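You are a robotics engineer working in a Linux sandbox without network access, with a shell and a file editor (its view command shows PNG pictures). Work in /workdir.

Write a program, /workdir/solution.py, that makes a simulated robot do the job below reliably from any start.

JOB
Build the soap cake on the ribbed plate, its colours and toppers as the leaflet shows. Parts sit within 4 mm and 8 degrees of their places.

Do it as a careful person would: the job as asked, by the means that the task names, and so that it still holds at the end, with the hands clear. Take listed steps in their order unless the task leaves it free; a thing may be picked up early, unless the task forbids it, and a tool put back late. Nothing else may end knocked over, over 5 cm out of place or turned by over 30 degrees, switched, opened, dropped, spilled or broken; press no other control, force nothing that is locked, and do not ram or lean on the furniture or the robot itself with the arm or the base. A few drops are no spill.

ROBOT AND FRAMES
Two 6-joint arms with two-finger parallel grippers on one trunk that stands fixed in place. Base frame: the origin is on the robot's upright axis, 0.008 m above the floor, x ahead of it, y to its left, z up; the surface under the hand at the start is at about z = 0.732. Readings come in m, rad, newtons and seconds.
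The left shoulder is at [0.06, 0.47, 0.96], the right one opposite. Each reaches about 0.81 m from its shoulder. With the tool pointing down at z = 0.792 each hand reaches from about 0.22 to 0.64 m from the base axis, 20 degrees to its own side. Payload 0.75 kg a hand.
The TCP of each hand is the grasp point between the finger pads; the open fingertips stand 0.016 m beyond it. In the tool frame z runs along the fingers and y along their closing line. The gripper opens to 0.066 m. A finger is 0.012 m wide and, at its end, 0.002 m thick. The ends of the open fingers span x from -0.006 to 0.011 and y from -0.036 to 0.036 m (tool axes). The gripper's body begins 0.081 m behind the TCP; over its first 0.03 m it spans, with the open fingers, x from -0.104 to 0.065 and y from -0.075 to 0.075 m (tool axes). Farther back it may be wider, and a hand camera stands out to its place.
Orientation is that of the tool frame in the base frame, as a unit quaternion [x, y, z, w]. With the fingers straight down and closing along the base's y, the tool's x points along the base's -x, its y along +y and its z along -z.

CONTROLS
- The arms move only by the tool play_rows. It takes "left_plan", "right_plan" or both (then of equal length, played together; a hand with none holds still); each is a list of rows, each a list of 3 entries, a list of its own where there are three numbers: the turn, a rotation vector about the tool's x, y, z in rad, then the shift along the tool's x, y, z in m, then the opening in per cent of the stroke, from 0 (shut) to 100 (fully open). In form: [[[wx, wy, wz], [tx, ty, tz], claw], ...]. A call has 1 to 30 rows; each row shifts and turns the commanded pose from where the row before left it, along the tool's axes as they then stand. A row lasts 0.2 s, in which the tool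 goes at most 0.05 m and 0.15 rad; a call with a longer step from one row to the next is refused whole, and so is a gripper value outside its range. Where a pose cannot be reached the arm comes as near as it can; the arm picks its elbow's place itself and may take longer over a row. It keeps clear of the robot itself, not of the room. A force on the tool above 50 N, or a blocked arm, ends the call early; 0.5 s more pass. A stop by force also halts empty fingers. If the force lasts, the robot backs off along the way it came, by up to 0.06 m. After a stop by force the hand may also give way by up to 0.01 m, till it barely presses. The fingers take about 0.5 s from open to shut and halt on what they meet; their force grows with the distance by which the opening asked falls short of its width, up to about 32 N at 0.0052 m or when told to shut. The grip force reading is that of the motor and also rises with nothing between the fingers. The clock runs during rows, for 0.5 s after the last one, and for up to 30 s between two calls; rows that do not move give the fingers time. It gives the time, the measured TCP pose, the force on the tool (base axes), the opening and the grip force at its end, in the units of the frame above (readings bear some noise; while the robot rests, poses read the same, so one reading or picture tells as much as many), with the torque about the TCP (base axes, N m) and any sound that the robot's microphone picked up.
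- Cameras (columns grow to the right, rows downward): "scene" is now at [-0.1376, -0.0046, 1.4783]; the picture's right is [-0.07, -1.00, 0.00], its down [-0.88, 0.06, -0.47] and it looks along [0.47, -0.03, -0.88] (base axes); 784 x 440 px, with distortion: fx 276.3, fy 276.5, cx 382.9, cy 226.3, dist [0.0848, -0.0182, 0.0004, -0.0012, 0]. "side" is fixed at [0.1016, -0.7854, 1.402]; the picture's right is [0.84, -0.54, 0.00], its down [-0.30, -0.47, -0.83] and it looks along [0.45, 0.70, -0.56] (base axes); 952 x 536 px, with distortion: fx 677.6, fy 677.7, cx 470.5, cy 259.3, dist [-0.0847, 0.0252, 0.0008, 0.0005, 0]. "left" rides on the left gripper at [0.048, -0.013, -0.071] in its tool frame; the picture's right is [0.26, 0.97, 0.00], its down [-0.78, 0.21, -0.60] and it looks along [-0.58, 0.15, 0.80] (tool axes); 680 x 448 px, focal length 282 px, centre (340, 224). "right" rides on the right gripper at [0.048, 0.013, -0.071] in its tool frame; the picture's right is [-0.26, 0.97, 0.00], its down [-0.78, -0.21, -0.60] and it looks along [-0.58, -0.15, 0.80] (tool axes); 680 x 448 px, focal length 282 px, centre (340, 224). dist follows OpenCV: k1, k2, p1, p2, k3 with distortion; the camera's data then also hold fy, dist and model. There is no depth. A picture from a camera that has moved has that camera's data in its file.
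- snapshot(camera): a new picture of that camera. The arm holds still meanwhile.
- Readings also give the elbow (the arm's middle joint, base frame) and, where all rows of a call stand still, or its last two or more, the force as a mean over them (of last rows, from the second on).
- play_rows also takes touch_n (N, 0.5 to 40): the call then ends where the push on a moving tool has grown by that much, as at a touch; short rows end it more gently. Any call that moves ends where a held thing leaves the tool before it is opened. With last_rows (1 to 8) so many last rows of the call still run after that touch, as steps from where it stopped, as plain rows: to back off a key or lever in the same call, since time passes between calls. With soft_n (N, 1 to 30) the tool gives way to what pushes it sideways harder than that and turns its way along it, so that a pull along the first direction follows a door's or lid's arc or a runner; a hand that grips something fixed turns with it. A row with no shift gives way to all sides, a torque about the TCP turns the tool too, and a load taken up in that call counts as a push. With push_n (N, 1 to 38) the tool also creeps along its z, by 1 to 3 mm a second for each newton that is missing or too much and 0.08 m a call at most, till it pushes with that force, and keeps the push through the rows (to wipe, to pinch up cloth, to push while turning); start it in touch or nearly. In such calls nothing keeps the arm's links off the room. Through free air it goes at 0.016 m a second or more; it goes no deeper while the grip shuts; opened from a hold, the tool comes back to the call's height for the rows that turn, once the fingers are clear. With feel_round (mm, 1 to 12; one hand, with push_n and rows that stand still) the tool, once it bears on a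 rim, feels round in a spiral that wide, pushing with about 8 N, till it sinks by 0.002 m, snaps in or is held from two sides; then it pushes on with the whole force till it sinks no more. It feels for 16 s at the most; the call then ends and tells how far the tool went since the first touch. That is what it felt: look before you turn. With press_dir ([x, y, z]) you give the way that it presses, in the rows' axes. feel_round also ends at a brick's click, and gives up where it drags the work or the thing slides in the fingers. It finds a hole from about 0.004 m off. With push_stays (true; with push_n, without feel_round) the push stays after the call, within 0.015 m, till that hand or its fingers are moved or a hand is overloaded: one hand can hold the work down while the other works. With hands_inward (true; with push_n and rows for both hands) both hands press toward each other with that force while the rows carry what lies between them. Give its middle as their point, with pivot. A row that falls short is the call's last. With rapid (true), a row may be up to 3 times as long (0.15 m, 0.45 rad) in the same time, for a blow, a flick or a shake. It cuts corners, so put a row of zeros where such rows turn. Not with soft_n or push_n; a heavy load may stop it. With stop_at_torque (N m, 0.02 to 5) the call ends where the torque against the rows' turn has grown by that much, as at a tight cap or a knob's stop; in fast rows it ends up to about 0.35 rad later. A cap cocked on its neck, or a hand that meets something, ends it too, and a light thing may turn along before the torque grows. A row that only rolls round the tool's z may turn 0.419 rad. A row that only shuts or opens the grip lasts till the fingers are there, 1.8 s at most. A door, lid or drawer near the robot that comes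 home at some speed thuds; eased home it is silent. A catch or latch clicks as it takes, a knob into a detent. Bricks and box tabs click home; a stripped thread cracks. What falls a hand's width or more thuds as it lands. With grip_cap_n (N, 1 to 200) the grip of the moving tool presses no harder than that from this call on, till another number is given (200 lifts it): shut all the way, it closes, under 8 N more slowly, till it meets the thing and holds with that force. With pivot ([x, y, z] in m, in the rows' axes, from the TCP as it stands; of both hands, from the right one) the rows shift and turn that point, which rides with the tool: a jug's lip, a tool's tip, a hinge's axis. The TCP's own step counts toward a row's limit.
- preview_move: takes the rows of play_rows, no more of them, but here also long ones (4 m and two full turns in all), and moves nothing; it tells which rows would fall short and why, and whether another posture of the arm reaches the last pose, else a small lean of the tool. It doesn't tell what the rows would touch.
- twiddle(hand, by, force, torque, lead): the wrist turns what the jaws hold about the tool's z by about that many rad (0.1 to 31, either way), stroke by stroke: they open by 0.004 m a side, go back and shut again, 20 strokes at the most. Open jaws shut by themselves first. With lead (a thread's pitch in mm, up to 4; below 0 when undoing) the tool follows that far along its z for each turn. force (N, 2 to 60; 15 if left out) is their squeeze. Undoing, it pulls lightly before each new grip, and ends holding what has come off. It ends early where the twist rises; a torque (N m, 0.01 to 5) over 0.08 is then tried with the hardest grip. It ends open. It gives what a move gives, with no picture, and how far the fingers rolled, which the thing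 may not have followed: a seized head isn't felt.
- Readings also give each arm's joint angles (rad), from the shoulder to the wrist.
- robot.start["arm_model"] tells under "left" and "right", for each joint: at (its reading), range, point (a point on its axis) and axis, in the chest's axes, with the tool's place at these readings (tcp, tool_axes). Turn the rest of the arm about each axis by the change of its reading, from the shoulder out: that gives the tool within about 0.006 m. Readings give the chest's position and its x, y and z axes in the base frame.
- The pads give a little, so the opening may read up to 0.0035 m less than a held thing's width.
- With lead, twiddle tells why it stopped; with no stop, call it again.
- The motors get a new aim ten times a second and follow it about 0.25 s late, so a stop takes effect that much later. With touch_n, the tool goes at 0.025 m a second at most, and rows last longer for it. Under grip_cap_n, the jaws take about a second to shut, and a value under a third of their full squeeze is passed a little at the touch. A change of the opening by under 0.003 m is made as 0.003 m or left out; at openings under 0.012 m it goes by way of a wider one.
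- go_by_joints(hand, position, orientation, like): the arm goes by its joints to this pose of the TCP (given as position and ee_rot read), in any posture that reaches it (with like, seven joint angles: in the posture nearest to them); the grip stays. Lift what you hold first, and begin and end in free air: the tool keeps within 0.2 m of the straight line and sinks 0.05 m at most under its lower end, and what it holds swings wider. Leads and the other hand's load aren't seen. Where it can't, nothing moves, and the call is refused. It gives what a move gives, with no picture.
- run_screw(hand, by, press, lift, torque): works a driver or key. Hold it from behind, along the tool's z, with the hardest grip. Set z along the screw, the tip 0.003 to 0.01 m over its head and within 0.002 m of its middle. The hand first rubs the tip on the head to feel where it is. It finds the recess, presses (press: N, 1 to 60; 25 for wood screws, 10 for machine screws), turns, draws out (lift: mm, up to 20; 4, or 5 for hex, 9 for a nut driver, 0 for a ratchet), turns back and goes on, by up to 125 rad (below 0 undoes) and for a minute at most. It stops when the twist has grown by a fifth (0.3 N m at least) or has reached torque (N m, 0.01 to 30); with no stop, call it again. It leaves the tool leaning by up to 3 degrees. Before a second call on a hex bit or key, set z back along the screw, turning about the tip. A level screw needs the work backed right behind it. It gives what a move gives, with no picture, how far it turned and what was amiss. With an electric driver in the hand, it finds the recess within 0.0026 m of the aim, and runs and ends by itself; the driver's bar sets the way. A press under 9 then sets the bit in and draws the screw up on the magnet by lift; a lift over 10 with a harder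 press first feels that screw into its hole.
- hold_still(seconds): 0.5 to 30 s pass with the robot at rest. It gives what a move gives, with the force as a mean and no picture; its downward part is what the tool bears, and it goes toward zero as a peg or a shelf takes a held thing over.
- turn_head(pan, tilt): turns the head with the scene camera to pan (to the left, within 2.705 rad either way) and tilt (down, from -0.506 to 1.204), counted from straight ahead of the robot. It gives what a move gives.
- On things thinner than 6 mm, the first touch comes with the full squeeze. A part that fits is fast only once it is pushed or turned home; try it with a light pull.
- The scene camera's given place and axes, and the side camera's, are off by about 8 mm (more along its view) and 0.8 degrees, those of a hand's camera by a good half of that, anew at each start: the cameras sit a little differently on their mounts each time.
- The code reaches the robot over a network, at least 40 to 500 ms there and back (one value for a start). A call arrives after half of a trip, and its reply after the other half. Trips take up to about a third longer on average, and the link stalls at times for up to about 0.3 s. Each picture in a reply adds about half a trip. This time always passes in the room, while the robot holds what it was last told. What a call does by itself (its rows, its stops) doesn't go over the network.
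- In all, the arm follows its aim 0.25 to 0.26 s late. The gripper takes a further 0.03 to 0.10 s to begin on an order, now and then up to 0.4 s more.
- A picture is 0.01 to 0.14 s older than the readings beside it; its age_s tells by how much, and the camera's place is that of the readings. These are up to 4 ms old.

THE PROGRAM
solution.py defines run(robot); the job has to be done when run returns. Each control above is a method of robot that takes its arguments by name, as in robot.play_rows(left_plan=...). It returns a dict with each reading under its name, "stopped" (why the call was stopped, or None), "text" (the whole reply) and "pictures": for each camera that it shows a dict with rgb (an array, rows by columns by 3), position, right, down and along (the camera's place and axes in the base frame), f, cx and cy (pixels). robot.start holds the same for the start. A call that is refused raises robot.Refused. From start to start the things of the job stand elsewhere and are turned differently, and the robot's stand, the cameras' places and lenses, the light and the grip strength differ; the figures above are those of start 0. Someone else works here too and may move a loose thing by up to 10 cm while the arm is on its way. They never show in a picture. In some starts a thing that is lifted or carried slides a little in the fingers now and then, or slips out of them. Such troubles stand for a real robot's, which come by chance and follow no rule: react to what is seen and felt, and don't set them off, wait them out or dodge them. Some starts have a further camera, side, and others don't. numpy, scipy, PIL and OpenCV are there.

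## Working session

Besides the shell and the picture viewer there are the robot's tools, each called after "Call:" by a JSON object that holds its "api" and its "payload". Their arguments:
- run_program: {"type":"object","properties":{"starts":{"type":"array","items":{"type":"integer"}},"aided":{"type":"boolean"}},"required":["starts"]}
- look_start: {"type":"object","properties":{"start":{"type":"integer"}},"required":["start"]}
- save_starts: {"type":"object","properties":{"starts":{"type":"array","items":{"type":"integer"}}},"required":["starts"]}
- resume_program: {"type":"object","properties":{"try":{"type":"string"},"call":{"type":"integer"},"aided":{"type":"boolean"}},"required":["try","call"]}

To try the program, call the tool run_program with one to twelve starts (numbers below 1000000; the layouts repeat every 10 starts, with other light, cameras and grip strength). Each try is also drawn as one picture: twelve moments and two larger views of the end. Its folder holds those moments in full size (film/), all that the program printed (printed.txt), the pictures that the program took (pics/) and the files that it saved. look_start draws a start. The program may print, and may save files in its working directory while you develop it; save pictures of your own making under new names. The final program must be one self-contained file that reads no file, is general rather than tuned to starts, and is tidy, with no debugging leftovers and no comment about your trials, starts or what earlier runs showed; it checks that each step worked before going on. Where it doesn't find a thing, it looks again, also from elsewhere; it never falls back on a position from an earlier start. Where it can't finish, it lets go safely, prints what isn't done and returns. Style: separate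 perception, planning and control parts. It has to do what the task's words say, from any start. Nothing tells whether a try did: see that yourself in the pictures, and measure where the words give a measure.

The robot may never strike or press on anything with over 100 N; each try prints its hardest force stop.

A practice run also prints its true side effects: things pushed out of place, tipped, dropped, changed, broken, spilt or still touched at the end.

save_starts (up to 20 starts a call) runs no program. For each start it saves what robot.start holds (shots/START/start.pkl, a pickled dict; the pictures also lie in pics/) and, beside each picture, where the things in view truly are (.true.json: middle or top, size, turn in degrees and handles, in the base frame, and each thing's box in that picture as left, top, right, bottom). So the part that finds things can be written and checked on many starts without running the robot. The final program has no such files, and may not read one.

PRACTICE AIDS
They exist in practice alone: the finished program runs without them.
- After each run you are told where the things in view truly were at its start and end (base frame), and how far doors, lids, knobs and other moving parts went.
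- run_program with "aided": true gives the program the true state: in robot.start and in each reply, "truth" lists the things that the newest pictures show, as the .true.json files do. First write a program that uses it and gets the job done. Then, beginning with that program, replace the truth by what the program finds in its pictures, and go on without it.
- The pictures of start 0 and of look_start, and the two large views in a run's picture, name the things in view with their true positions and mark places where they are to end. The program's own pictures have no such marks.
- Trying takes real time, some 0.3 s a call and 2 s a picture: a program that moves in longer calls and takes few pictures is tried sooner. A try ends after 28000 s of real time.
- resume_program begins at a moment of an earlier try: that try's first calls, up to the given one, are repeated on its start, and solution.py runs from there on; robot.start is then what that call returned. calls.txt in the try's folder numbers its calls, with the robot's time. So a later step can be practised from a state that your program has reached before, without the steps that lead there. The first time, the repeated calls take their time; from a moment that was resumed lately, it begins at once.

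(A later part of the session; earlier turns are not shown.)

```bash
cd /workdir && cat src/75_handling.py src/80_job.py; cat exp/dev.py; cat exp/x2.py
```

```text
# =============================================================================
# Control: taking parts and putting them in place
# =============================================================================

class Handler:
    """Takes and places parts, and checks each move with the hand's camera."""

    def __init__(self, body, scout):
        self.body, self.world, self.scout = body, body.world, scout
        self.shunned = []       # postures in which something has gone wrong

    @contextmanager
    def trying(self, stand):
        try:
            yield self.body.arms[stand.side]
        except Trouble:
            self.shunned.append((stand.side, stand.q))
            raise

    def transfer(self, part, place):
        seat = release_pose(place, self.world) if place else None
        return Transfer(self.body.models, self.world, part, seat, self.shunned)

    def hover(self, arm, tool, near):
        self.body.travel(arm, arm.model.solve(tool, near))
        return arm.look()

    def take(self, part, place):
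        """Take a part so that it can go on to its place; with no place, just to move it away."""
        world, views = self.world, []
        for attempt in range(4):
            stand = self.transfer(part, place).take()
            if stand is None:
                raise Blocked(f"no hand can take the {part.shape.name} as it would have to")
            with self.trying(stand) as arm:
                arm.opening, expected = opening_for(stand.grasp.width, taking=True), part.pose
                posture = lookout(arm.model, world, stand, part, arm.opening)
                view = self.body.look_from(arm.side, posture)
                views.append(view)
                part = self.scout.examine(part, views)
                tool = least_move(part.shape, expected, part.pose) @ stand.tool
                change = untwist(shift(-PAD) @ inv(stand.tool) @ tool @ shift(PAD)) / (1 + attempt)
                if (view is views[-1] and length(change[:3]) < 8 * DEG and length(change[3:]) < 6 * MM
                        and spare_room(tool[None], arm.opening, world.others(part), world.level) > -3 * MM):
                    self.close_in(arm, part, tool, views[-3:] if part.toppled else [view])
                    return self.lift(arm, part, stand.grasp.width)
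        raise Trouble(f"the {part.shape.name} seems to lie differently at each look")

    def close_in(self, arm, part, tool, views):
        """Bring the open fingers round a part, looking at it again on the way."""
        above = (part.corners[:, 2].max() + 5 * MM - carry(tool, PAD)[2]) / unit(Z - tool[:3, 2])[2]
        for distance in (above, 0):
            arm.align(backed(tool, distance), PAD, 2 * MM, tries=3)
            views.append(arm.look())
            before = part.pose
            if distance and part.shape.name in HEADS:
                self.world.orient(views, part)
                if before[:3, 2] @ part.pose[:3, 2] < np.cos(20 * DEG):
                    raise Trouble(f"the {part.shape.name} lies otherwise than it seemed")
            if not fit(views[-3:], [part], self.world.things, rest_doubt(part, self.world.level, 3)).good:
                raise Trouble(f"the {part.shape.name} is no longer where it was")
            tool = least_move(part.shape, before, part.pose) @ tool
        if length(arm.align(tool, PAD, 1.0 * MM)) > 4.5 * MM:
            raise Trouble(f"the fingers do not get round the {part.shape.name}")

    def lift(self, arm, part, width):
        arm.grip()
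        if abs(arm.width + 2 * MM - width) > 6 * MM:
            raise Trouble(f"the fingers did not close on the {part.shape.name} as planned")
        arm.load, arm.in_hand = part, centred(part.shape, inv(arm.tool) @ part.pose)
        self.world.forget(part)
        self.world.held = [part]
        arm.rise(0.055)
        self.check_load(arm, arm.look())

    def check_load(self, arm, view):
        """Measure how the part sits in the fingers."""
        if not find_in_hand(view, arm.load, arm.tool, self.world.things):
            raise Trouble(f"the {arm.load.shape.name} is not in the fingers as it was")
        arm.in_hand = inv(arm.tool) @ arm.load.pose

    def deliver(self, place):
        """Bring the held part to its place, or to a spot from which it can be taken better."""
        arm = next(arm for arm in self.body.arms.values() if arm.load)
        stand, final = self.transfer(arm.load, place).put(arm.side, arm.in_hand)
        if stand is None:
            stand, final = self.transfer(arm.load, None).put(arm.side, arm.in_hand)
        if stand is None:
            raise Trouble(f"there is no room to set the {arm.load.shape.name} down")
        with self.trying(stand):
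            if final:
                self.insert(arm, stand, place)
            else:
                self.set_down(arm, stand)

    def let_go(self, arm):
        self.world.held = []
        arm.release()
        arm.glide(backed(arm.tool, 0.06))
        return arm.look()

    def set_down(self, arm, stand):
        part, world = arm.load, self.world
        pose = stand.tool @ inv(stand.grasp.pose)

        def over_table(height):
            tool = holding(part.shape, pose, arm.in_hand, stand.tool)
            lowest = carry(tool @ arm.in_hand, part.shape.corners)[:, 2].min()
            return shift((world.level + height - lowest) * Z) @ tool

        view = self.hover(arm, backed(over_table(0), 0.07), stand.q)
        with suppress(Trouble):
            self.check_load(arm, view)
        world.review(view)
        if spare_room(over_table(2 * MM)[None], opening_for(arm.width, taking=False), world.others(part),
                      world.level - 3 * MM, carry(arm.in_hand, part.shape.corners)) < -MM:
            raise Trouble("the spot is not free")
        arm.align(over_table(0.05), PAD, 3 * MM)
        arm.align(over_table(5 * MM), PAD, 1.5 * MM)
        arm.glide(over_table(-2 * MM), free=False)
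        if part.shape.name in HEADS and 5 * DEG < tilt_of(pose) < 35 * DEG:
            self.stand_up(arm, over_table(-2 * MM))
        view = self.let_go(arm)
        part.pose, part.seen_from = at_rest(part.shape, part.pose, world.level), np.inf
        world.loose.append(part)
        world.review(view)

    def stand_up(self, arm, tool):
        """Draw a slanting topper over its peg, which grips the table; it swings in the fingers."""
        overhang = (carry(tool, PAD) - carry(tool, arm.in_hand[:3, 3])) * [1, 1, 0]
        arm.play([arm.command], grip_cap_n=3)
        arm.glide(shift(-overhang) @ tool, free=False)
        arm.in_hand = about(PAD, swing(arm.in_hand[:3, 2], arm.tool[2, :3])) @ arm.in_hand

    def watch_cake(self, arm, view):
        """Measure the held part and the cake from where the hand is."""
        self.check_load(arm, view)
        if not self.world.track_cake(view):
            raise Trouble("the cake is not where it was")

    def watch_socket(self, arm, view, place):
        self.watch_cake(arm, view)
        if place.name in HEADS and self.world.judge(view, self.world.below(place)) is False:
            self.world.unsure.add(self.world.below(place))
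            raise Trouble(f"{self.world.below(place)} does not seem to sit right")

    def insert(self, arm, stand, place):
        part, world = arm.load, self.world
        lip = socket_depth(place, world)
        slant = tipped(part.shape, (inv(world.seat(place)) @ stand.tool @ inv(stand.grasp.pose))[:3, 2])

        def over_seat(height):
            """The tool's pose, and the point of its frame that has to be right."""
            core_room = np.interp(height + 2 * slant[2, 3], [0, lip], [1.5 * MM, 0.4 * MM])
            pose = world.seat(place) @ shift([core_room * (place.name == "wedge"), 0, height]) @ slant
            return holding(part.shape, pose, arm.in_hand, stand.tool), arm.in_hand[:3, 3]

        top = max(thing.corners[:, 2].max() for thing in world.cake)
        clear = max(top - world.seat(place)[2, 3], lip) + 12 * MM
        world.level_cake()
        self.watch_socket(arm, self.hover(arm, backed(over_seat(clear)[0], 0.02), stand.q), place)
        arm.align(*over_seat(clear), 1.5 * MM)
        arm.align(*over_seat(lip + 5 * MM), 1.5 * MM)
        for attempt in range(5):
            self.watch_socket(arm, arm.look(), place)
            arm.align(*over_seat(lip + 3 * MM), 0.8 * MM)
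            self.work_in(arm, over_seat, lip, (1.2 + 0.4 * attempt) * MM)
            arm.glide(*over_seat(3 * MM if place.name in HEADS else -MM), free=False)
            self.watch_cake(arm, arm.look())
            if (part.pose - world.seat(place) @ slant)[2, 3] < 0.6 * lip:
                return self.leave_in(arm, place)
            arm.glide(*over_seat(lip + 6 * MM))
        raise Trouble(f"{place} does not go in")

    def work_in(self, arm, over_seat, lip, radius):
        """Lower the part past the socket's lip in small circles, so that it finds its way in."""
        upper, point = over_seat(lip + 1.5 * MM)
        ends = [arm.model.solve(tool, arm.q, point) for tool in (upper, over_seat(lip - 3 * MM)[0])]
        share = np.linspace(0, 1, 21)
        circles = np.tile(ring(7), (3, 1)) * radius * np.minimum(1, 4 * (1 - share))[:, None]
        nimble = np.array([1, 0, 0.3, 1, 1, 0])
        rates = np.linalg.pinv(arm.model.jacobian(arm.q, point)[3:] * nimble, 0.05) * nimble[:, None]
        arm.follow(np.linspace(*ends, len(share)) + circles @ rates.T, free=False)

    def leave_in(self, arm, place):
        """Let the part go; its place stays unsure till a picture has shown it well filled."""
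        world = self.world
        world.built[place] = replace(arm.load, pose=world.seat(place))
        world.unsure.add(place)
        view = self.let_go(arm)
        if world.track_cake(view):
            world.judge(view, place)

    def make_way(self, part, place):
        """Put aside what blocks a part; failing that, push the part, or draw the plate nearer."""
        world, models = self.world, self.body.models
        blockers = parts_in_the_way(models, world, part, place)
        for thing in blockers:
            with suppress(Blocked):
                return self.take(thing, None)
        if blockers or np.isfinite(self.transfer(part, place).finish).any():
            thing = [*blockers, part][0]
            thing.seen_from = np.inf
            self.shove([thing], list(strokes_on_part(world, thing)))
        else:
            self.shove(world.cake, list(strokes_on_plate(models, world, place)))
        raise Trouble(f"the {part.shape.name} could not be brought to its place as things lay")

    def shove(self, moved, strokes):
        plan = strokes and best_shove(self.body.models, self.world, moved, strokes)
        if plan:
            side, q, start, end = plan
            arm = self.body.arms[side]
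            arm.opening = 0
            self.body.travel(arm, arm.model.solve(backed(start, 0.07), q))
            arm.align(backed(start, 0.015), PAD, 1.5 * MM)
            arm.align(start, PAD, 1.0 * MM, tries=3)
            arm.glide(end, free=False)

    def get_clear(self):
        """After trouble: open empty hands, and take them up from the work."""
        for arm in self.body.arms.values():
            if arm.load:
                arm.play([arm.command])
            if arm.load and arm.width < 4 * MM:
                arm.load, self.world.held = None, []
            if not arm.load and arm.opening == 0 and arm.width > 1.5 * MM:
                arm.release()
            height = carry(arm.tool, PAD)[2] - self.world.level
            if height < 0.13:
                arm.rise(0.14 - height)


# =============================================================================
# The job
# =============================================================================

TRIES_PER_PLACE = 16


class Job:
    """Goes through the leaflet's steps, always starting from what the cameras have shown."""

    def __init__(self, robot):
        self.world = World()
        self.body = Body(robot, self.world)
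        self.scout = Scout(self.body)
        self.handler = Handler(self.body, self.scout)
        self.steps = []
        self.errands = []       # where to try to bring the held part, before it is put aside
        self.examined = None    # the blocked part, once a close look has made sure how it lies
        self.rescues = Counter()

    def open_places(self):
        """The unfilled places of the first step that is not finished."""
        for step in self.steps:
            places = [place for place in step if place not in self.world.built]
            if places:
                return places
        return []

    def fetch(self, places):
        """Take a part for one of the places, or do what brings that nearer."""
        world, kind = self.world, places[0].kind
        if not world.parts(kind):
            self.scout.search(kind)
        part, place = pair_up(self.body.models, world, world.parts(kind), places)[0]
        try:
            self.errands = [place, place]
            self.handler.take(part, place)
        except Blocked:
            part = min(world.parts(kind), key=lambda other: length(other.centre - part.centre))
            self.errands, examined, self.examined = [], self.examined, None
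            if part is examined:
                self.handler.make_way(part, place)
            else:
                self.examined = self.scout.examine(part, [self.scout.close_up(part)])

    def rescue(self, part):
        """Take a part early, to put it where it stays within reach."""
        self.rescues[part.kind] += 1
        self.errands = []
        if part.seen_from > 0.3:
            self.scout.examine(part, [self.scout.close_up(part)])
        else:
            self.handler.take(part, None)

    def advance(self):
        world, places = self.world, self.open_places()
        if world.held:
            place = self.errands.pop() if self.errands else None
            self.handler.deliver(place if place in places and not world.unsure else None)
        elif world.unsure:
            self.scout.inspect()
        else:
            for part in parts_to_rescue(self.body.models, world, self.steps):
                if self.rescues[part.kind] < 5:
                    return self.rescue(part)
            self.fetch(places)

    def recover(self):
        """After trouble, take stock anew; a part that has slipped out may be in its place."""
        self.handler.get_clear()
        self.scout.survey()
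        places = self.open_places()
        if places and not self.world.held:
            on_table = [part for part in self.world.parts(places[0].kind) if not self.world.on_cake(part)]
            if len(on_table) < len(places):
                self.world.unsure.update(places)

    def build(self):
        """Fill all places; it is done when a last inspection has found every part in its own."""
        world, tries, troubled, inspected = self.world, Counter(), False, False
        while self.open_places() or world.unsure or not inspected:
            if not (self.open_places() or inspected):
                world.unsure = set(world.built)
            inspected = not self.open_places()
            tries[len(world.built)] += not world.held or troubled
            if tries[len(world.built)] > TRIES_PER_PLACE:
                raise Trouble("there is no headway after many tries")
            try:
                if troubled:
                    self.recover()
                self.advance()
                troubled = False
            except (Trouble, self.body.robot.Refused) as trouble:
                print(f"Looking again: {trouble}.")
                troubled = True

    def wind_up(self):
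        """Leave with empty hands, clear of the work."""
        for _ in range(4):
            with suppress(Trouble, self.body.robot.Refused):
                self.handler.get_clear()
                if self.world.held:
                    self.handler.deliver(None)
                return self.body.park()

    def run(self):
        try:
            for arm in self.body.arms.values():
                arm.get_in_step()
            self.scout.get_bearings()
            self.steps = self.scout.read_leaflet()
            self.build()
            print("The cake is built.")
        except (Trouble, self.body.robot.Refused) as trouble:
            undone = [str(place) for step in self.steps for place in step
                      if place not in self.world.built or place in self.world.unsure]
            print(f"Stopping: {trouble}. Not done: {', '.join(undone) or 'the whole cake'}.")
        self.wind_up()


def run(robot):
    Job(robot).run()


# ---- development only: logging ----
import pickle as _pk, time as _tm, traceback as _tb, sys as _sys
np.set_printoptions(linewidth=200,suppress=True,precision=3)
class _D: fits=[]; log=[]; job=None; n=0; truth=None; marks=[]
class _Rec:
    def __init__(s,r): s._r=r; s.start=r.start; s.Refused=r.Refused; _D.log=[('start',{},{k:v for k,v in r.start.items() if k!='pictures'})]; _D.n=0; _D.marks=[]
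    def __getattr__(s,name):
        def call(**kw):
            w=_D.job.world
            if _D.log[-1][0]=='snapshot' and getattr(_D,'view',None) is not None:
                v=_D.view; _D.marks.append(dict(n=_D.n,where=_D.where,pose=v.pose,light=getattr(v,'light',None),scale=w.scale,level=w.level,things=[(t.shape.name,t.colour,t.pose,'held' if t in w.held else 'cake' if t in w.cake else 'loose') for t in w.things if t is not w.leaflet],tool=v.fingers[0].pose if v.fingers else None))
            _D.n+=1
            try: r=getattr(s._r,name)(**kw)
            except s.Refused as e: _D.log.append((name,kw,str(e))); _p('REFUSED',name,e); raise
            c=dict(r); c['pictures']={k:{a:b for a,b in p.items() if a!='rgb'} for k,p in r.get('pictures',{}).items()}
            if name=='snapshot':
                _D.where='/'.join(f.name for f in _tb.extract_stack()[:-1] if f.name not in('call','look','run','build','advance','<module>','w') and f.filename.split('/')[-1][:2] in('so','60','70','75','80','<s'))
                if type(s._r).__name__=='Mock': cv2.imwrite('%03d_%s.png'%(_D.n,kw['camera']),r['pictures'][kw['camera']]['rgb'][:,:,::-1])
            if r.get('stopped'): _p('STOP',r['stopped'])
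            _D.log.append((name,kw,c)); return r
        return call
def _p(*a): print('[%d]'%_D.n,*a,flush=True)
def _six(P): return (untwist(P)*np.r_[[1/DEG]*3,[1e3]*3]).round(1)
def _wrap(cls,name,before=None,after=None):
    f=getattr(cls,name) if cls else globals()[name]
    def w(*a,**k):
        b=before(*a,**k) if before else None; r=f(*a,**k)
        if after: after(r,b,*a,**k)
        return r
    setattr(cls,name,w) if cls else globals().__setitem__(name,w)
def _sd(s): return 'None' if s is None else '%s fam%s skew%d lean%d cost%.1f q%s'%(s.side,s.grasp.family[0],s.grasp.skew,s.grasp.lean,s.cost,s.q.round(2))
_wrap(Job,'run',before=lambda s:setattr(_D,'job',s))
_wrap(View,'__init__',before=lambda s,*a,**k:setattr(_D,'view',s))
_wrap(None,'calibrate',after=lambda r,b,*a:_p('calib',r[0][:3,3],'yaw %.1f'%(heading(r[0][:,0])/DEG),'scale %.3f'%(r[1]*_D.job.world.scale),len(r[2]),'misfit',np.percentile(r[2],[50,75,100]).round(1)))
_wrap(LeafletReader,'steps',after=lambda r,b,s:_p('steps',r and ' '.join(p[0].colour+''.join(str(x.slot)[0] for x in p) for p in r)))
_wrap(Handler,'take',before=lambda s,part,place,*a:_p('TAKE',place,part.kind,part.centre,'tilt %d'%(tilt_of(part.pose)/DEG)))
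_wrap(Transfer,'take',after=lambda r,b,s:_p('  plan',_sd(r)))
_wrap(Transfer,'put',after=lambda r,b,*a:_p('  put',r[1],_sd(r[0])))
_wrap(Arm,'align',before=lambda *a,**k:_D.n,after=lambda r,b,*a,**k:_p('    align',(r*1e3).round(1),_D.n-b))
_wrap(Arm,'grip',after=lambda r,b,s:_p('  grip %.1f'%(s.width*1e3)))
_wrap(None,'fit',after=lambda *a,**k:_fit(*a,**k))
_wrap(None,'find_in_hand',before=lambda v,p,*a:p.pose,after=lambda r,b,v,p,t,*a:_p('    inhand',bool(r),_six(shift(-PAD)@inv(t)@p.pose@inv(b)@t@shift(PAD)),'sup %.2f'%_D.fit.support,_D.fit.count))
def _rel():
    w=_D.job.world; g=getattr(_D,'place',None)
    return _six(inv(w.seat(g))@least_move(w.held[0].shape,w.seat(g),w.held[0].pose)@w.seat(g)) if w.held and g else ''
_wrap(Handler,'insert',before=lambda s,a,st,p:setattr(_D,'place',p))
_wrap(Handler,'watch_cake',before=lambda s,*a:s.world.plate.pose,after=lambda r,b,s,*a:_p('    cake',_six(inv(b)@s.world.plate.pose),'sup %.2f'%_D.fit.support,_D.fit.count,'part',_rel()))
def _fit(r,b,v,T,*a,**k): _D.fit=r; _D.fits.append((r,T[0],T[0].pose)); del _D.fits[:-200]
def _judged(r,seat,w,v,p):
    f,t,P=_D.fits[0]
    if r is not None: _p('  JUDGE',p.name,p.slot,r,_six(inv(seat)@least_move(t.shape,seat,P)@seat),'sup %.2f'%f.support,f.shown)
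_wrap(World,'judge',before=lambda w,v,p:(_D.fits.clear(),w.seat(p))[1],after=_judged)
_wrap(None,'best_fit',before=lambda *a,**k:_D.fits.clear(),after=lambda r,b,*a,**k:setattr(_D,'fit',max((f[0] for f in _D.fits),key=lambda f:f.closeness)))
_wrap(Scout,'survey',after=lambda r,b,s:_p('survey',s.world.plate.pose[:3,3],dict(Counter(t.shape.name for t in s.world.loose))))
_wrap(Scout,'get_bearings',after=lambda r,b,s:_p('stock',dict(Counter(t.shape.name for t in s.world.loose))))
_run=run
def run(robot):
    t0=_tm.process_time(); _D.view=None
    try: _run(_Rec(robot))
    except Exception: _tb.print_exc(file=_sys.stdout)
    finally: _pk.dump((_D.log,_D.marks),open('log.pkl','wb')); _p('cpu %.0f'%(_tm.process_time()-t0))
_wrap(None,'best_shove',after=lambda r,b,m,w,T,s:_p('SHOVE',T[0].kind,T[0].centre,r and (r[0],r[1].round(2),(r[3]-r[2])[:3,3])))


# ---- experiment: standing toppers up ----
_rp=Transfer.relay_poses.func
def _relay_poses(s):
    sh=s.thing.shape; s.thing.shape=replace(sh,undersides=tuple(np.sin(a*DEG)*X-np.cos(a*DEG)*Z for a in _D.want))
    try: return _rp(s)
    finally: s.thing.shape=sh
Transfer.relay_poses=cached_property(_relay_poses); Transfer.relay_poses.__set_name__(Transfer,'relay_poses')
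_mf=Transfer.misfits; Transfer.misfits=lambda s,c:_mf(s,_D.mis)
Handler.transfer=lambda s,part,place:Transfer(s.body.models,s.world,part,shift([.42,-.3,s.world.level+.1]) if place else None,s.shunned)
Scout.read_leaflet=lambda s:[]
def _stand_up(self,arm,tool):
    overhang=(carry(tool,PAD)-carry(tool,arm.in_hand[:3,3]))*[1,1,0]
    def note():
        arm.look(); T=_truth(arm.load.shape.name,arm.load.centre); return '%s/%.1f'%(T and T.get('tilt'),1e3*(arm.load.corners[:,2].min()-self.world.level))
    a=note(); arm.play([arm.command],grip_cap_n=_D.force); p0=carry(arm.tool,PAD)
    arm.glide(shift(-overhang)@tool,free=False); _D.note='F%d %s>%s d%.0f/%.0f'%(_D.force,a,note(),1e3*length(overhang),1e3*(p0-carry(arm.tool,PAD))@unit(overhang))
    arm.in_hand=about(PAD,swing(arm.in_hand[:3,2],arm.tool[2,:3]))@arm.in_hand
Handler.stand_up=_stand_up
def _truth(name,at):
    T=[x for x in _D.log[-1][2].get('truth') or [] if name in x['name'] and length(at-x['centre'])<.06]
    return min(T,key=lambda x:length(at-x['centre'])) if T else None
def _build(s):
    w=s.world; res=[]; at=np.array([.42,-.25,.75])
    for name,A,F in (('swirl',30,3),('swirl',30,3),('swirl',30,8),('swirl',30,20),('swirl',40,3),('swirl',30,1),('rose',30,3),('berry',30,3),('swirl',50,2)):
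        _D.force=F; _D.note=''
        try:
            for k in range(5):
                if not any(p.shape.name==name for p in w.loose): s.scout.survey()
                part=min((p for p in w.loose if p.shape.name==name),key=lambda p:length(p.centre-at))
                up=tilt_of(part.pose)<88*DEG; place=None if up else 'x'
                _D.want,_D.mis=(({'swirl':60,'rose':100,'berry':95}[name] if not part.toppled else 118,),{}) if up else ((0,116),{A:2})
                s.handler.take(part,place); part=w.held[0]; arm=next(a for a in s.body.arms.values() if a.load)
                stand,final=s.handler.transfer(part,place).put(arm.side,arm.in_hand)
                if final: raise Trouble('final')
                s.handler.set_down(arm,stand); at=part.centre
                if _D.note: break
            T=_truth(name,at); res.append('%s %s =%s'%(name[0],_D.note,T and T.get('tilt'))); _p('RESULT',res[-1])
        except Exception as e:
            _p('TROUBLE',repr(e)); res.append('%s !'%name[0]); _D.want,_D.mis=(0,116),{}
            with suppress(Trouble):
                s.handler.get_clear()
                if w.held: s.handler.deliver(None)
                s.scout.survey()
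    _D.want,_D.mis=(0,116),{}; s.wind_up(); print(' '*2500); print(' | '.join(res))
Job.build=_build
```

```bash
cd /workdir && cat exp/ed.py && cat exp/mock.py && cat exp/ev.sh exp/pr.sh exp/mocks.sh
```

```text
import glob
def sub(prefix,*pairs):
    f=glob.glob(f'/workdir/src/{prefix}*.py')[0]; s=open(f).read()
    for a,b in zip(pairs[::2],pairs[1::2]):
        assert s.count(a)==1,(s.count(a),a); s=s.replace(a,b)
    open(f,'w').write(s)
def cut(prefix,a,b,new=''):
    f=glob.glob(f'/workdir/src/{prefix}*.py')[0]; s=open(f).read(); assert s.count(a)==1,(a,s.count(a)); i=s.index(a); j=s.index(b,i+1) if b else len(s); open(f,'w').write(s[:i]+new+s[j:]); return s[i:j]
exec(open('/workdir/exp/h4.py').read().split("\nif __name__")[0])
import colorsys
def hsv(h,s,v): return np.array(colorsys.hsv_to_rgb(h/360,s,v))*255
RGB=dict(white=hsv(0,0,.88),pink=hsv(338,.31,.9),red=hsv(349,.66,.7),purple=hsv(258,.36,.75),yellow=hsv(50,.54,.88),green=hsv(90,.37,.75),brown=hsv(17,.38,.52),wood=hsv(34,.43,.8),table=hsv(200,.3,.66),rib=hsv(215,.22,.68))
TEX=cv2.imread('/workdir/exp/tex.png')[:,:,::-1]
def layout(s):
    f=f'/workdir/exp/lay{s}.pkl'
    if not os.path.exists(f):
        w,v,T,ok=survey(s); k0=T[0]['size'][0]/.196; z=T[0]['foot_top_z'][0]
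        E=np.array([t['centre'] for t in T[1:]]); A=np.array([min((o.centre for o in w.loose if o.shape.name in t['name']),key=lambda c:length(c-t['centre'])) for t in T[1:]]); k=length(A-E)<.06
        H=np.linalg.lstsq(np.c_[A[k,:2],np.ones(k.sum())],E[k,:2],rcond=None)[0]; L=[]
        for t in T:
            n=t['name'].split(); L.append((n[-1],dict(plate='white',swirl='white',berry='red',rose='pink',core='brown').get(n[-1],n[0]),np.array(t['centre'][:2]),(wrap(t['yaw'],45) if n[-1]=='plate' else t['yaw'])*DEG,t['tilt']))
        for o in w.loose+[w.leaflet]:
            p=np.r_[(o.pose[:2,3] if o is w.leaflet else o.centre[:2]),1]@H
            if all(length(p-l[2])>.03 for l in L) and sum(l[0]==o.shape.name for l in L)<dict(wedge=8,swirl=4,berry=4).get(o.shape.name,1): L.append((o.shape.name,o.colour,p,heading(o.pose[:,0]),112*(s==6 and o.shape.name=='rose')))
        if sum(l[0]=='berry' for l in L)<4: L.append(('berry','red',np.array([.3,-.5]),0,0))
        pickle.dump((k0,z,np.ptp(w.leaflet.shape.corners[:,1]),L),open(f,'wb'))
    return pickle.load(open(f,'rb'))
def faces(solid):
    if not hasattr(solid,'F'):
        solid.F=[]
        for n,o in zip(solid.normals,solid.offsets): solid.F.append((n,np.flatnonzero(abs(solid.corners@n+o)<5e-5)))
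    return solid.F
class Mock:
    class Refused(Exception): pass
    def __init__(s,start,drop=0,move=0):
        r=s.rng=np.random.default_rng(start); s.drop=drop; s.mv=move; k,s.z,W,L=layout(start%10); s.k=k*r.uniform(.98,1.02); s.z+=r.uniform(-.005,.005); K=kit_shapes(s.k); K['leaflet']=leaflet_shape(W); s.things=[]
        for n,c,p,yaw,tilt in L:
            t=Thing(K[n],c,shift([*p,s.z])@turn(2,yaw)@turn(1,tilt*DEG)); t.pose=at_rest(t.shape,t.pose,s.z); t.seated=False; s.things.append(t)
        s.things[0].pose[0,3]+=float(os.environ.get('PX',0))
        s.plate=s.things[0]; s.M={m:ArmModel(m,st) for m in('left','right')}; s.calls=0; s.snaps=0; s.head=(0,1.); s.herr=twist(r.normal(0,1,6)*np.r_[[.012]*3,[.007]*3]); s.f=r.uniform(275,390); s.worst=0
        for n,m in s.M.items():
            m.errors=r.normal(0,.8,27)*ERROR_SPREAD; m.q=np.delete(st[n+'_joint angles'],2)*m.signs; m.c=m.q.copy(); m.cmd=m.nominal(m.c); m.w=STROKE; m.held=None; m.band=np.array([1.5,15,r.uniform(2,10),1,1,1])*1e-3; m.bias=r.normal(0,.003,6)-[0,.007,0,0,0,0]; m.ideal=ArmModel(n,st)
        s.start=dict(st,**s.reply())
    def reply(s,stopped=None):
        d=dict(stopped=stopped,text='',clock=s.calls); s.calls+=1
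        for n,m in s.M.items():
            P=m.nominal(m.q); d.update({n+'_position':(P[:3,3]+s.rng.normal(0,2e-4,3)).tolist(),n+'_ee_rot':Rotation.from_matrix(P[:3,:3]).as_quat().round(3).tolist(),n+'_joint angles':np.insert((m.q*m.signs/.00175).round()*.00175,2,0).tolist(),n+'_grip_width':m.w,n+'_force':[0,0,0],n+'_grasp_force':0})
        return d
    def step(s,m,noise):
        c=m.ideal.postures(m.cmd); assert np.isfinite(c).all() and np.abs(c-m.c).max()<.5,(c,m.c); m.c=c
        mid=c-m.bias+np.array([0,2,2,0,0,0])*1e-3*m.gravity(c)+noise; m.q=np.clip(m.q,mid-m.band,mid+m.band); T=m.tool(m.q)
        if m.held: m.held.pose=T@m.ih
        if T[2,3]<s.z+.2:
            p,o,_=hand_points(); g=gaps(carry(T,p+o*m.w),[t for t in s.things if t is not m.held],s.z).min()
            if m.w==0 and g<0 and hasattr(m,'last'):
                d=unit((T-m.last)[:3,3]*[1,1,0])*MM; P=carry(T,p)
                for t in s.things[1:]:
                    for i in range(30*(t.shape.name not in RACKS+['leaflet'] and not t.seated)):
                        if t.distance(P).min()<0: t.pose=shift(d)@t.pose; g=0
            if m.w==0 and hasattr(m,'last'):
                tip=carry(T,PAD); e=(tip-s.plate.centre)*[1,1,0]
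                if tip[2]<s.z+.015 and .077*s.k<length(e)<.09*s.k:
                    for t in [t for t in s.things if t.seated]+[s.plate]: t.pose=shift(e-unit(e)*.077*s.k)@t.pose
            m.last=T
            if g<-.003: print('   !! hand hits %.1f'%(g*1e3),s.calls)
    def go_by_joints(s,hand,position,orientation,like):
        m=s.M[hand]; m.cmd=shift(position); m.cmd[:3,:3]=Rotation.from_quat(orientation).as_matrix(); s.step(m,0); return s.reply()
    def land(s,t):
        n=t.shape.name; S=[]; f=s.plate.pose@shift(PLATE['floor']*s.k*MM*Z)
        if n=='wedge': S=[f@turn(2,i*np.pi/4)@shift(WEDGE['hole_at']*s.k*MM*X) for i in range(8)]
        elif n=='core': S=[f]
        else: S=[c.pose@shift((c.shape.height-11*s.k*MM)*Z) for c in s.things if c.seated and c.shape.name not in HEADS]
        for p in S:
            d=(t.pose-p)[:3,3]
            if length(d[:2])<.0055 and abs(d[2])<.009 and tilt_of(t.pose)<.2: t.pose=p; t.seated=True; return
        if t.corners[:,2].min()>s.z+.008 or s.plate.distance(t.corners).min()<0:
            c=t.centre
            for i in range(999):
                R=t.shape.rests(16); R=R[s.rng.integers(min(len(R),4))]; t.pose=shift([*(c[:2]+s.rng.normal(0,.02+.002*i,2)),s.z])@R[s.rng.integers(len(R))]
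                if t.centre[0]>.24 and min(o.distance(np.r_[t.centre[:2],s.z+.004]) for o in s.things if o is not t)>t.shape.radius: break
            print('   ** fell',t.kind,t.centre,tilt_of(t.pose)/DEG)
        else: t.pose=at_rest(t.shape,t.pose,s.z)
    def play_rows(s,left_plan=None,right_plan=None,**kw):
        m=s.M['left' if left_plan else 'right']; rows=left_plan or right_plan; assert len(rows)<=30; noise=m.noise=s.rng.normal(0,.6,6)*Lag.NOISE if np.abs([r[1] for r in rows]).max()>1e-7 or not hasattr(m,'noise') else m.noise
        if len(rows)>20 and s.rng.random()<s.mv and m.tool(m.q)[2,3]>s.z+.15:
            t=s.things[s.rng.integers(len(s.things))] if s.rng.random()<.6 else s.plate; G=[t]+[o for o in s.things if o.seated and t is s.plate]
            for i in range(50*(not t.seated and t is not m.held and t.shape.name not in RACKS+['leaflet'])):
                d=ring(36)[s.rng.integers(36)]*s.rng.uniform(.03,.1)
                if t.centre[0]+d[0]>.24 and min(o.distance(np.r_[(t.centre+d)[:2],s.z+.004]) for o in s.things if o not in G)>t.shape.radius:
                    for o in G: o.pose=shift(d)@o.pose
                    print('   ** moved',t.kind,d,t.centre); break
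        for w,t,claw in rows:
            assert length(np.array(w))<=.15 and length(np.array(t))<=.05 and 0<=claw<=100,(w,t,claw)
            m.cmd=m.cmd@twist(np.r_[w,t]); s.step(m,noise); want=claw/100*STROKE; T=m.tool(m.q)
            if m.held and want>m.w: t,m.held=m.held,None; s.land(t)
            if m.held and s.rng.random()<s.drop and T[2,3]>s.z+.08: t,m.held,m.w=m.held,None,0; s.land(t); return s.reply('it left the tool')
            if not m.held:
                if want<m.w:
                    for t in s.things[1:]:
                        ys=np.linspace(-m.w/2,m.w/2,133); d=np.min([t.distance(carry(T,PAD+dx*X+np.outer(ys,Y))) for dx in(-.005,0,.005)],0) if length(t.centre-T[:3,3])<.08 else [1]
                        if min(d)<0:
                            y=ys[d<0]; m.held=t; t.seated=False; m.ih=shift(-y.mean()*Y)@inv(T)@t.pose; want=np.ptp(y)-.002; break
                m.w=want
        return s.reply()
    def turn_head(s,pan,tilt): s.head=pan,tilt; return s.reply()
    def snapshot(s,camera):
        s.snaps+=1
        if camera=='scene':
            P=shift([-.14,0,1.48])@turn(2,s.head[0])@turn(1,s.head[1]+np.pi/2)@turn(2,-np.pi/2); cam=Camera(P@s.herr,s.f*2,(784,440),(1568,880)); extra=[]
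        else:
            m=s.M[camera]; P=m.nominal(m.q)@m.mount; cam=Camera(m.camera(m.q),564,(680,448),(1360,896)); extra=[Thing(Shape('f',[x],[]),'',m.tool(m.q)) for x in finger_solids(m.w+.002*bool(m.held))]
        im=np.full((*cam.size[::-1],3),185,np.uint8)
        def poly(p,c):
            z=(p-cam.eye)@cam.pose[:3,2]-.012
            if z.max()<=0: return
            if z.min()<0: p=np.vstack([p[z>0]]+[a+(b-a)*za/(za-zb) for a,za in zip(p[z>0],z[z>0]) for b,zb in zip(p[z<0],z[z<0])])
            cv2.fillConvexPoly(im,(cv2.convexHull(cam.project(p).astype(np.float32))*16).astype(np.int32),tuple(float(x) for x in c),cv2.LINE_8,4)
        poly(np.array([[x,y,s.z] for x in(.15,.9) for y in(-.74,.74)]),RGB['table'])
        lf=next(t for t in s.things if t.shape.name=='leaflet'); W=np.ptp(lf.shape.corners[:,1]); o,a,b=carry(inv(cam.pose)@lf.pose,on_sheet([[-.5,SHEET_HEIGHT],[-.5+1/600,SHEET_HEIGHT],[-.5,SHEET_HEIGHT-1/600]],W))
        Hm=np.array([[cam.f,0,cam.centre[0]],[0,cam.f,cam.centre[1]],[0,0,1]])@np.c_[a-o,b-o,o]; poly(lf.corners[:4],(1,2,3)); np.copyto(im,cv2.warpPerspective(TEX,Hm,tuple(cam.size),borderMode=cv2.BORDER_REPLICATE),where=(im[...,:1]==1))
        k=s.k*MM; pp=s.plate.pose; poly(s.plate.corners,RGB['white']*.85); poly(carry(pp,ring(64)*98*k+8*k*Z),RGB['white']); R=ring(48)
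        for a,b in zip(R,np.roll(R,1,0)): poly(carry(pp,np.array([d*r+h*Z for d in(a,b) for r in(81.9,86.3) for h in(8.9,15)])*k),RGB['rib'])
        for a in ring(8,.5): poly(carry(pp,np.array([a*r+np.cross(Z,a)*e+h*Z for r in(32.3,82) for e in(-1.2,1.2) for h in(8.9,14.4)])*k),RGB['rib'])
        for t in sorted([t for t in s.things[1:] if t is not lf]+extra,key=lambda t:-length((t.centre if t.colour else t.corners[0])-cam.eye)+(0 if t.colour else .01)):
            if not t.colour: poly(t.corners,(25,25,25)); continue
            if not cam.frames(cam.project(t.corners)).any() and t.shape.name not in RACKS: continue
            e=carry(inv(t.pose),cam.eye); c=RGB[t.colour]; n=t.shape.name
            if n in HEADS:
                for so in t.shape.solids[:1 if t.seated else 2]: poly(carry(t.pose,so.corners),c)
                continue
            so=t.shape.solids[0]
            for nn,ix in faces(so):
                p=so.corners[ix]
                if (e-p[0])@nn>0:
                    sh=.85+.15*(t.pose[:3,:3]@nn)@[.2,.2,1]; poly(carry(t.pose,p),c*sh)
                    if n=='wedge' and abs(nn[2])<.5: p=p.copy(); p[:,2]=np.where(p[:,2]>.01,22.7,16.5)*k; poly(carry(t.pose,p),RGB['white']*sh)
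            if e[2]>t.shape.height and n in('wedge','core'): poly(carry(t.pose,ring(24)*4.4*k+t.shape.height*Z),c*.5)
        im=cv2.resize(im,None,fx=.5,fy=.5,interpolation=cv2.INTER_AREA); s.calls+=1
        return dict(pictures={camera:dict(rgb=im,position=P[:3,3],right=P[:3,0],down=P[:3,1],along=P[:3,2],f=cam.f/2,cx=cam.size[0]/4,cy=cam.size[1]/4)})
if __name__=='__main__':
    exec(open('/workdir/exp/dev.py').read()); exec(open(os.environ.get('XP','/dev/null')).read()); a=sys.argv[1:]+['0','0']; 
    for n in map(int,a[0].split(',')):
        os.chdir('/workdir'); r=Mock(n,float(a[1]),float(a[2])); os.system(f'rm -rf /tmp/mock{n}; mkdir /tmp/mock{n}'); os.chdir(f'/tmp/mock{n}'); t0=time.time(); run(r)
        print('== start',n,'seated',sum(t.seated for t in r.things),'calls',r.calls,'snaps',r.snaps,round(time.time()-t0),flush=True)
#!/bin/sh
/workdir/exp/pr.sh "$@" | grep -E -v "align|inhand True|cake \[|JUDGE.*True|TAKE|plan [lr]|put True|grip |steps|STOP" | cut -c1-${W:-130}
#!/bin/sh
# usage: exp/pr.sh RUN START [from] [to]
f=$(ls -d /workdir/runs/$(printf %03d $1)_start$2)/printed.txt
awk -v a=${3:-0} -v b=${4:-99999} '{ if (match($0,/^\[[0-9]+\]/)) n=substr($0,2,RLENGTH-2)+0; if (n>=a && n<=b) print }' $f
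#!/bin/sh
# usage: exp/mocks.sh A,B C,D [drop] [move]
cd /workdir; a=$1; b=$2; shift 2
(timeout 560 python3 exp/mock.py $a "$@" > /tmp/a.txt 2>&1 & timeout 560 python3 exp/mock.py $b "$@" > /tmp/b.txt 2>&1; wait)
cat /tmp/a.txt /tmp/b.txt | grep -E -v "align|inhand True|cake \[|JUDGE.*True|TAKE|plan [lr]|put |grip|steps|calib|stock|survey|is built" | cut -c1-170 | uniq -w 14 | head -90
```

View /workdir/start0/pics/000_side.png

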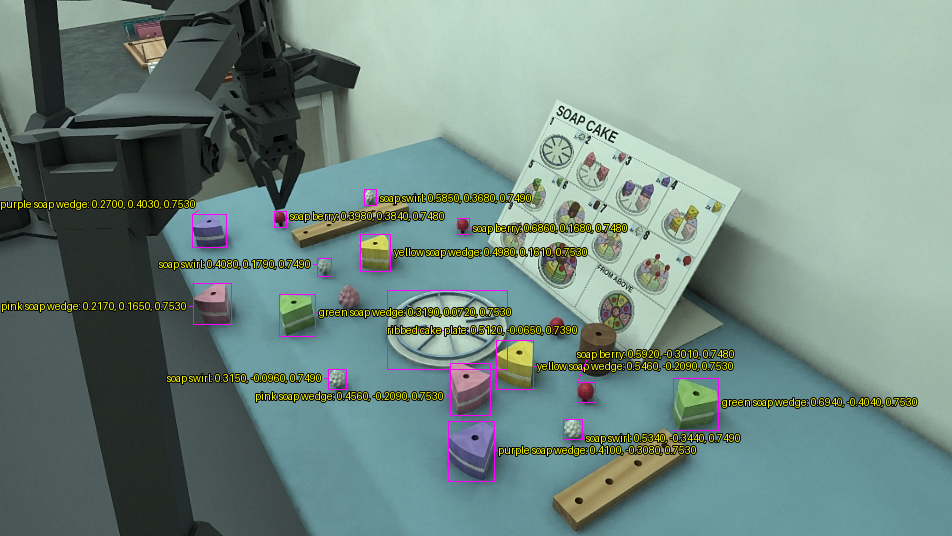

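```bash
cd /workdir && exp/ev.sh 14 21 | tail -50; echo; exp/ev.sh 14 22 | tail -45
```

```text
[71] calib [ 0.522 -0.01   0.743] yaw 10.6 scale 0.961 20 misfit [1.5 1.7 3.5]
[71] calib [ 0.521 -0.01   0.743] yaw 10.6 scale 0.961 27 misfit [1.2 1.6 3.5]
[71] stock {'rack of 5': 1, 'rack of 4': 1, 'wedge': 8, 'rose': 1, 'core': 1, 'berry': 4, 'swirl': 4}
Looking again: the cake is not where it was.
[697] survey [ 0.522 -0.012  0.743] {'rack of 4': 1, 'rack of 5': 1}
Looking again: the cake is not where it was.
[735] survey [ 0.523 -0.014  0.742] {'rack of 4': 1, 'rack of 5': 1}
[735]   put False left famfull skew0 lean90 cost11.5 q[-0.67  0.94  1.11 -0.18  1.54 -0.28]
Looking again: the rose is not where it was seen.
[765] survey [ 0.523 -0.014  0.742] {'rack of 4': 1, 'rack of 5': 1, 'rose': 1}
[773]   plan None
[780]   plan None
[780]   plan None
[780] SHOVE ('pink', 'rose') [0.553 0.092 0.758] ('left', array([-0.5 ,  0.94,  1.16, -0.88,  0.72, -0.2 ]), array([0.  , 0.03, 0.
Looking again: the rose could not be brought to its place as things lay.
[790] survey [ 0.523 -0.014  0.742] {'rack of 4': 1, 'rack of 5': 1, 'rose': 1}
[790]   plan None
[798]   plan None
[798]   plan None
[798] SHOVE ('pink', 'rose') [0.555 0.098 0.759] ('left', array([-0.58,  1.01,  0.89, -0.34,  1.01, -0.72]), array([0.011, 0.028, 
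Looking again: the rose could not be brought to its place as things lay.
[808] survey [ 0.523 -0.014  0.742] {'rack of 4': 1, 'rack of 5': 1, 'rose': 1}
[816]   plan None
[826]   plan None
[826]   plan None
[826] SHOVE ('pink', 'rose') [0.574 0.088 0.758] ('left', array([-0.65,  1.03,  0.84, -0.04,  0.93, -0.06]), array([0.008, 0.02 , 
Looking again: the rose could not be brought to its place as things lay.
[840] survey [ 0.523 -0.014  0.742] {'rack of 4': 1, 'rack of 5': 1, 'rose': 1}
[840]   plan None
[848]   plan None
[848]   plan None
[848] SHOVE ('pink', 'rose') [0.581 0.097 0.759] ('left', array([-0.65,  1.04,  0.86, -0.04,  0.9 , -1.64]), array([0.011, 0.028, 
Looking again: the rose could not be brought to its place as things lay.
[862] survey [ 0.523 -0.014  0.742] {'rack of 4': 1, 'rack of 5': 1, 'rose': 1}
[870]   plan None
[880]   plan None
[880]   plan None
[880] SHOVE ('pink', 'rose') [0.568 0.086 0.758] ('left', array([-0.51,  0.96,  1.11, -0.85,  0.73,  1.32]), array([0.011, 0.028, 
Looking again: the rose could not be brought to its place as things lay.
[893] survey [ 0.523 -0.014  0.742] {'rack of 4': 1, 'rack of 5': 1, 'rose': 1}
[893]   plan None
[899]   plan None
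[899]   plan None
[899] SHOVE ('pink', 'rose') [0.574 0.094 0.758] ('left', array([-0.66,  0.99,  0.96, -0.04,  0.85, -0.07]), array([0.021, 0.021, 
Looking again: the rose could not be brought to its place as things lay.
Stopping: there is no headway after many tries. Not done: the pink rose in the middle.
[909] cpu 198

[627]     inhand False [ 0. -0.  0.  0. -0. -0.] sup 0.17 7
Looking again: the swirl is not in the fingers as it was.
[633] survey [ 0.509 -0.016  0.746] {'rack of 5': 1, 'rose': 1, 'berry': 4, 'rack of 4': 1}
[637]     inhand False [-0. -0.  0.  0. -0.  0.] sup 0.33 18
Looking again: the swirl is not in the fingers as it was.
[643] survey [ 0.509 -0.016  0.746] {'rack of 5': 1, 'rose': 1, 'berry': 4, 'rack of 4': 1}
[643]   put False right famfull skew0 lean80 cost11.4 q[0.48 1.08 0.92 0.18 1.74 0.4 ]
[672]     inhand False [-0. -0. -0. -0. -0. -0.] sup 0.30 16
Looking again: the swirl is not in the fingers as it was.
[678] survey [ 0.509 -0.016  0.746] {'rack of 5': 1, 'rose': 1, 'berry': 4, 'rack of 4': 1}
[681]     inhand False [-0.  0. -0.  0. -0. -0.] sup 0.36 17
Looking again: the swirl is not in the fingers as it was.
[687] survey [ 0.509 -0.016  0.746] {'rack of 5': 1, 'rose': 1, 'berry': 4, 'rack of 4': 1}
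[687]   put False right famfull skew0 lean80 cost11.4 q[0.48 1.08 0.92 0.18 1.74 0.4 ]
[723]     inhand False [-0. -0. -0. -0.  0. -0.] sup 0.44 18
Looking again: the swirl is not in the fingers as it was.
[729] survey [ 0.509 -0.016  0.746] {'rack of 5': 1, 'rose': 1, 'berry': 4, 'rack of 4': 1}
[732]     inhand False [ 0. -0.  0.  0. -0. -0.] sup 0.50 25
Looking again: the swirl is not in the fingers as it was.
[738] survey [ 0.509 -0.016  0.746] {'rack of 5': 1, 'rose': 1, 'berry': 4, 'rack of 4': 1}
[738]   put False right famfull skew0 lean80 cost11.4 q[0.48 1.08 0.92 0.18 1.74 0.4 ]
[778]     inhand False [-0. -0.  0.  0. -0.  0.] sup 0.60 3
Looking again: the swirl is not in the fingers as it was.
[785] survey [ 0.506 -0.017  0.747] {'rack of 5': 1, 'rose': 1, 'berry': 4, 'rack of 4': 1}
[785]   put False None
[785]   put False right famfull skew0 lean100 cost11.4 q[ 0.53  0.85  1.25 -0.06  1.34  0.08]
Looking again: the spot is not free.
[794] survey [ 0.506 -0.017  0.747] {'rack of 5': 1, 'rose': 1, 'berry': 4, 'rack of 4': 1}
[794]   put False None
[794]   put False None
Looking again: there is no room to set the swirl down.
[798] survey [ 0.506 -0.017  0.747] {'rack of 5': 1, 'rose': 1, 'berry': 4, 'rack of 4': 1}
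[798]   put False None
[798]   put False None
Looking again: there is no room to set the swirl down.
Stopping: there is no headway after many tries. Not done: the white swirl in slot 6, the red berry in slot 1, the red berry in slo
[799]   put False None
[799]   put False None
[800]   put False None
[800]   put False None
[801]   put False None
[801]   put False None
[802]   put False None
[802]   put False None
[802] cpu 202
```

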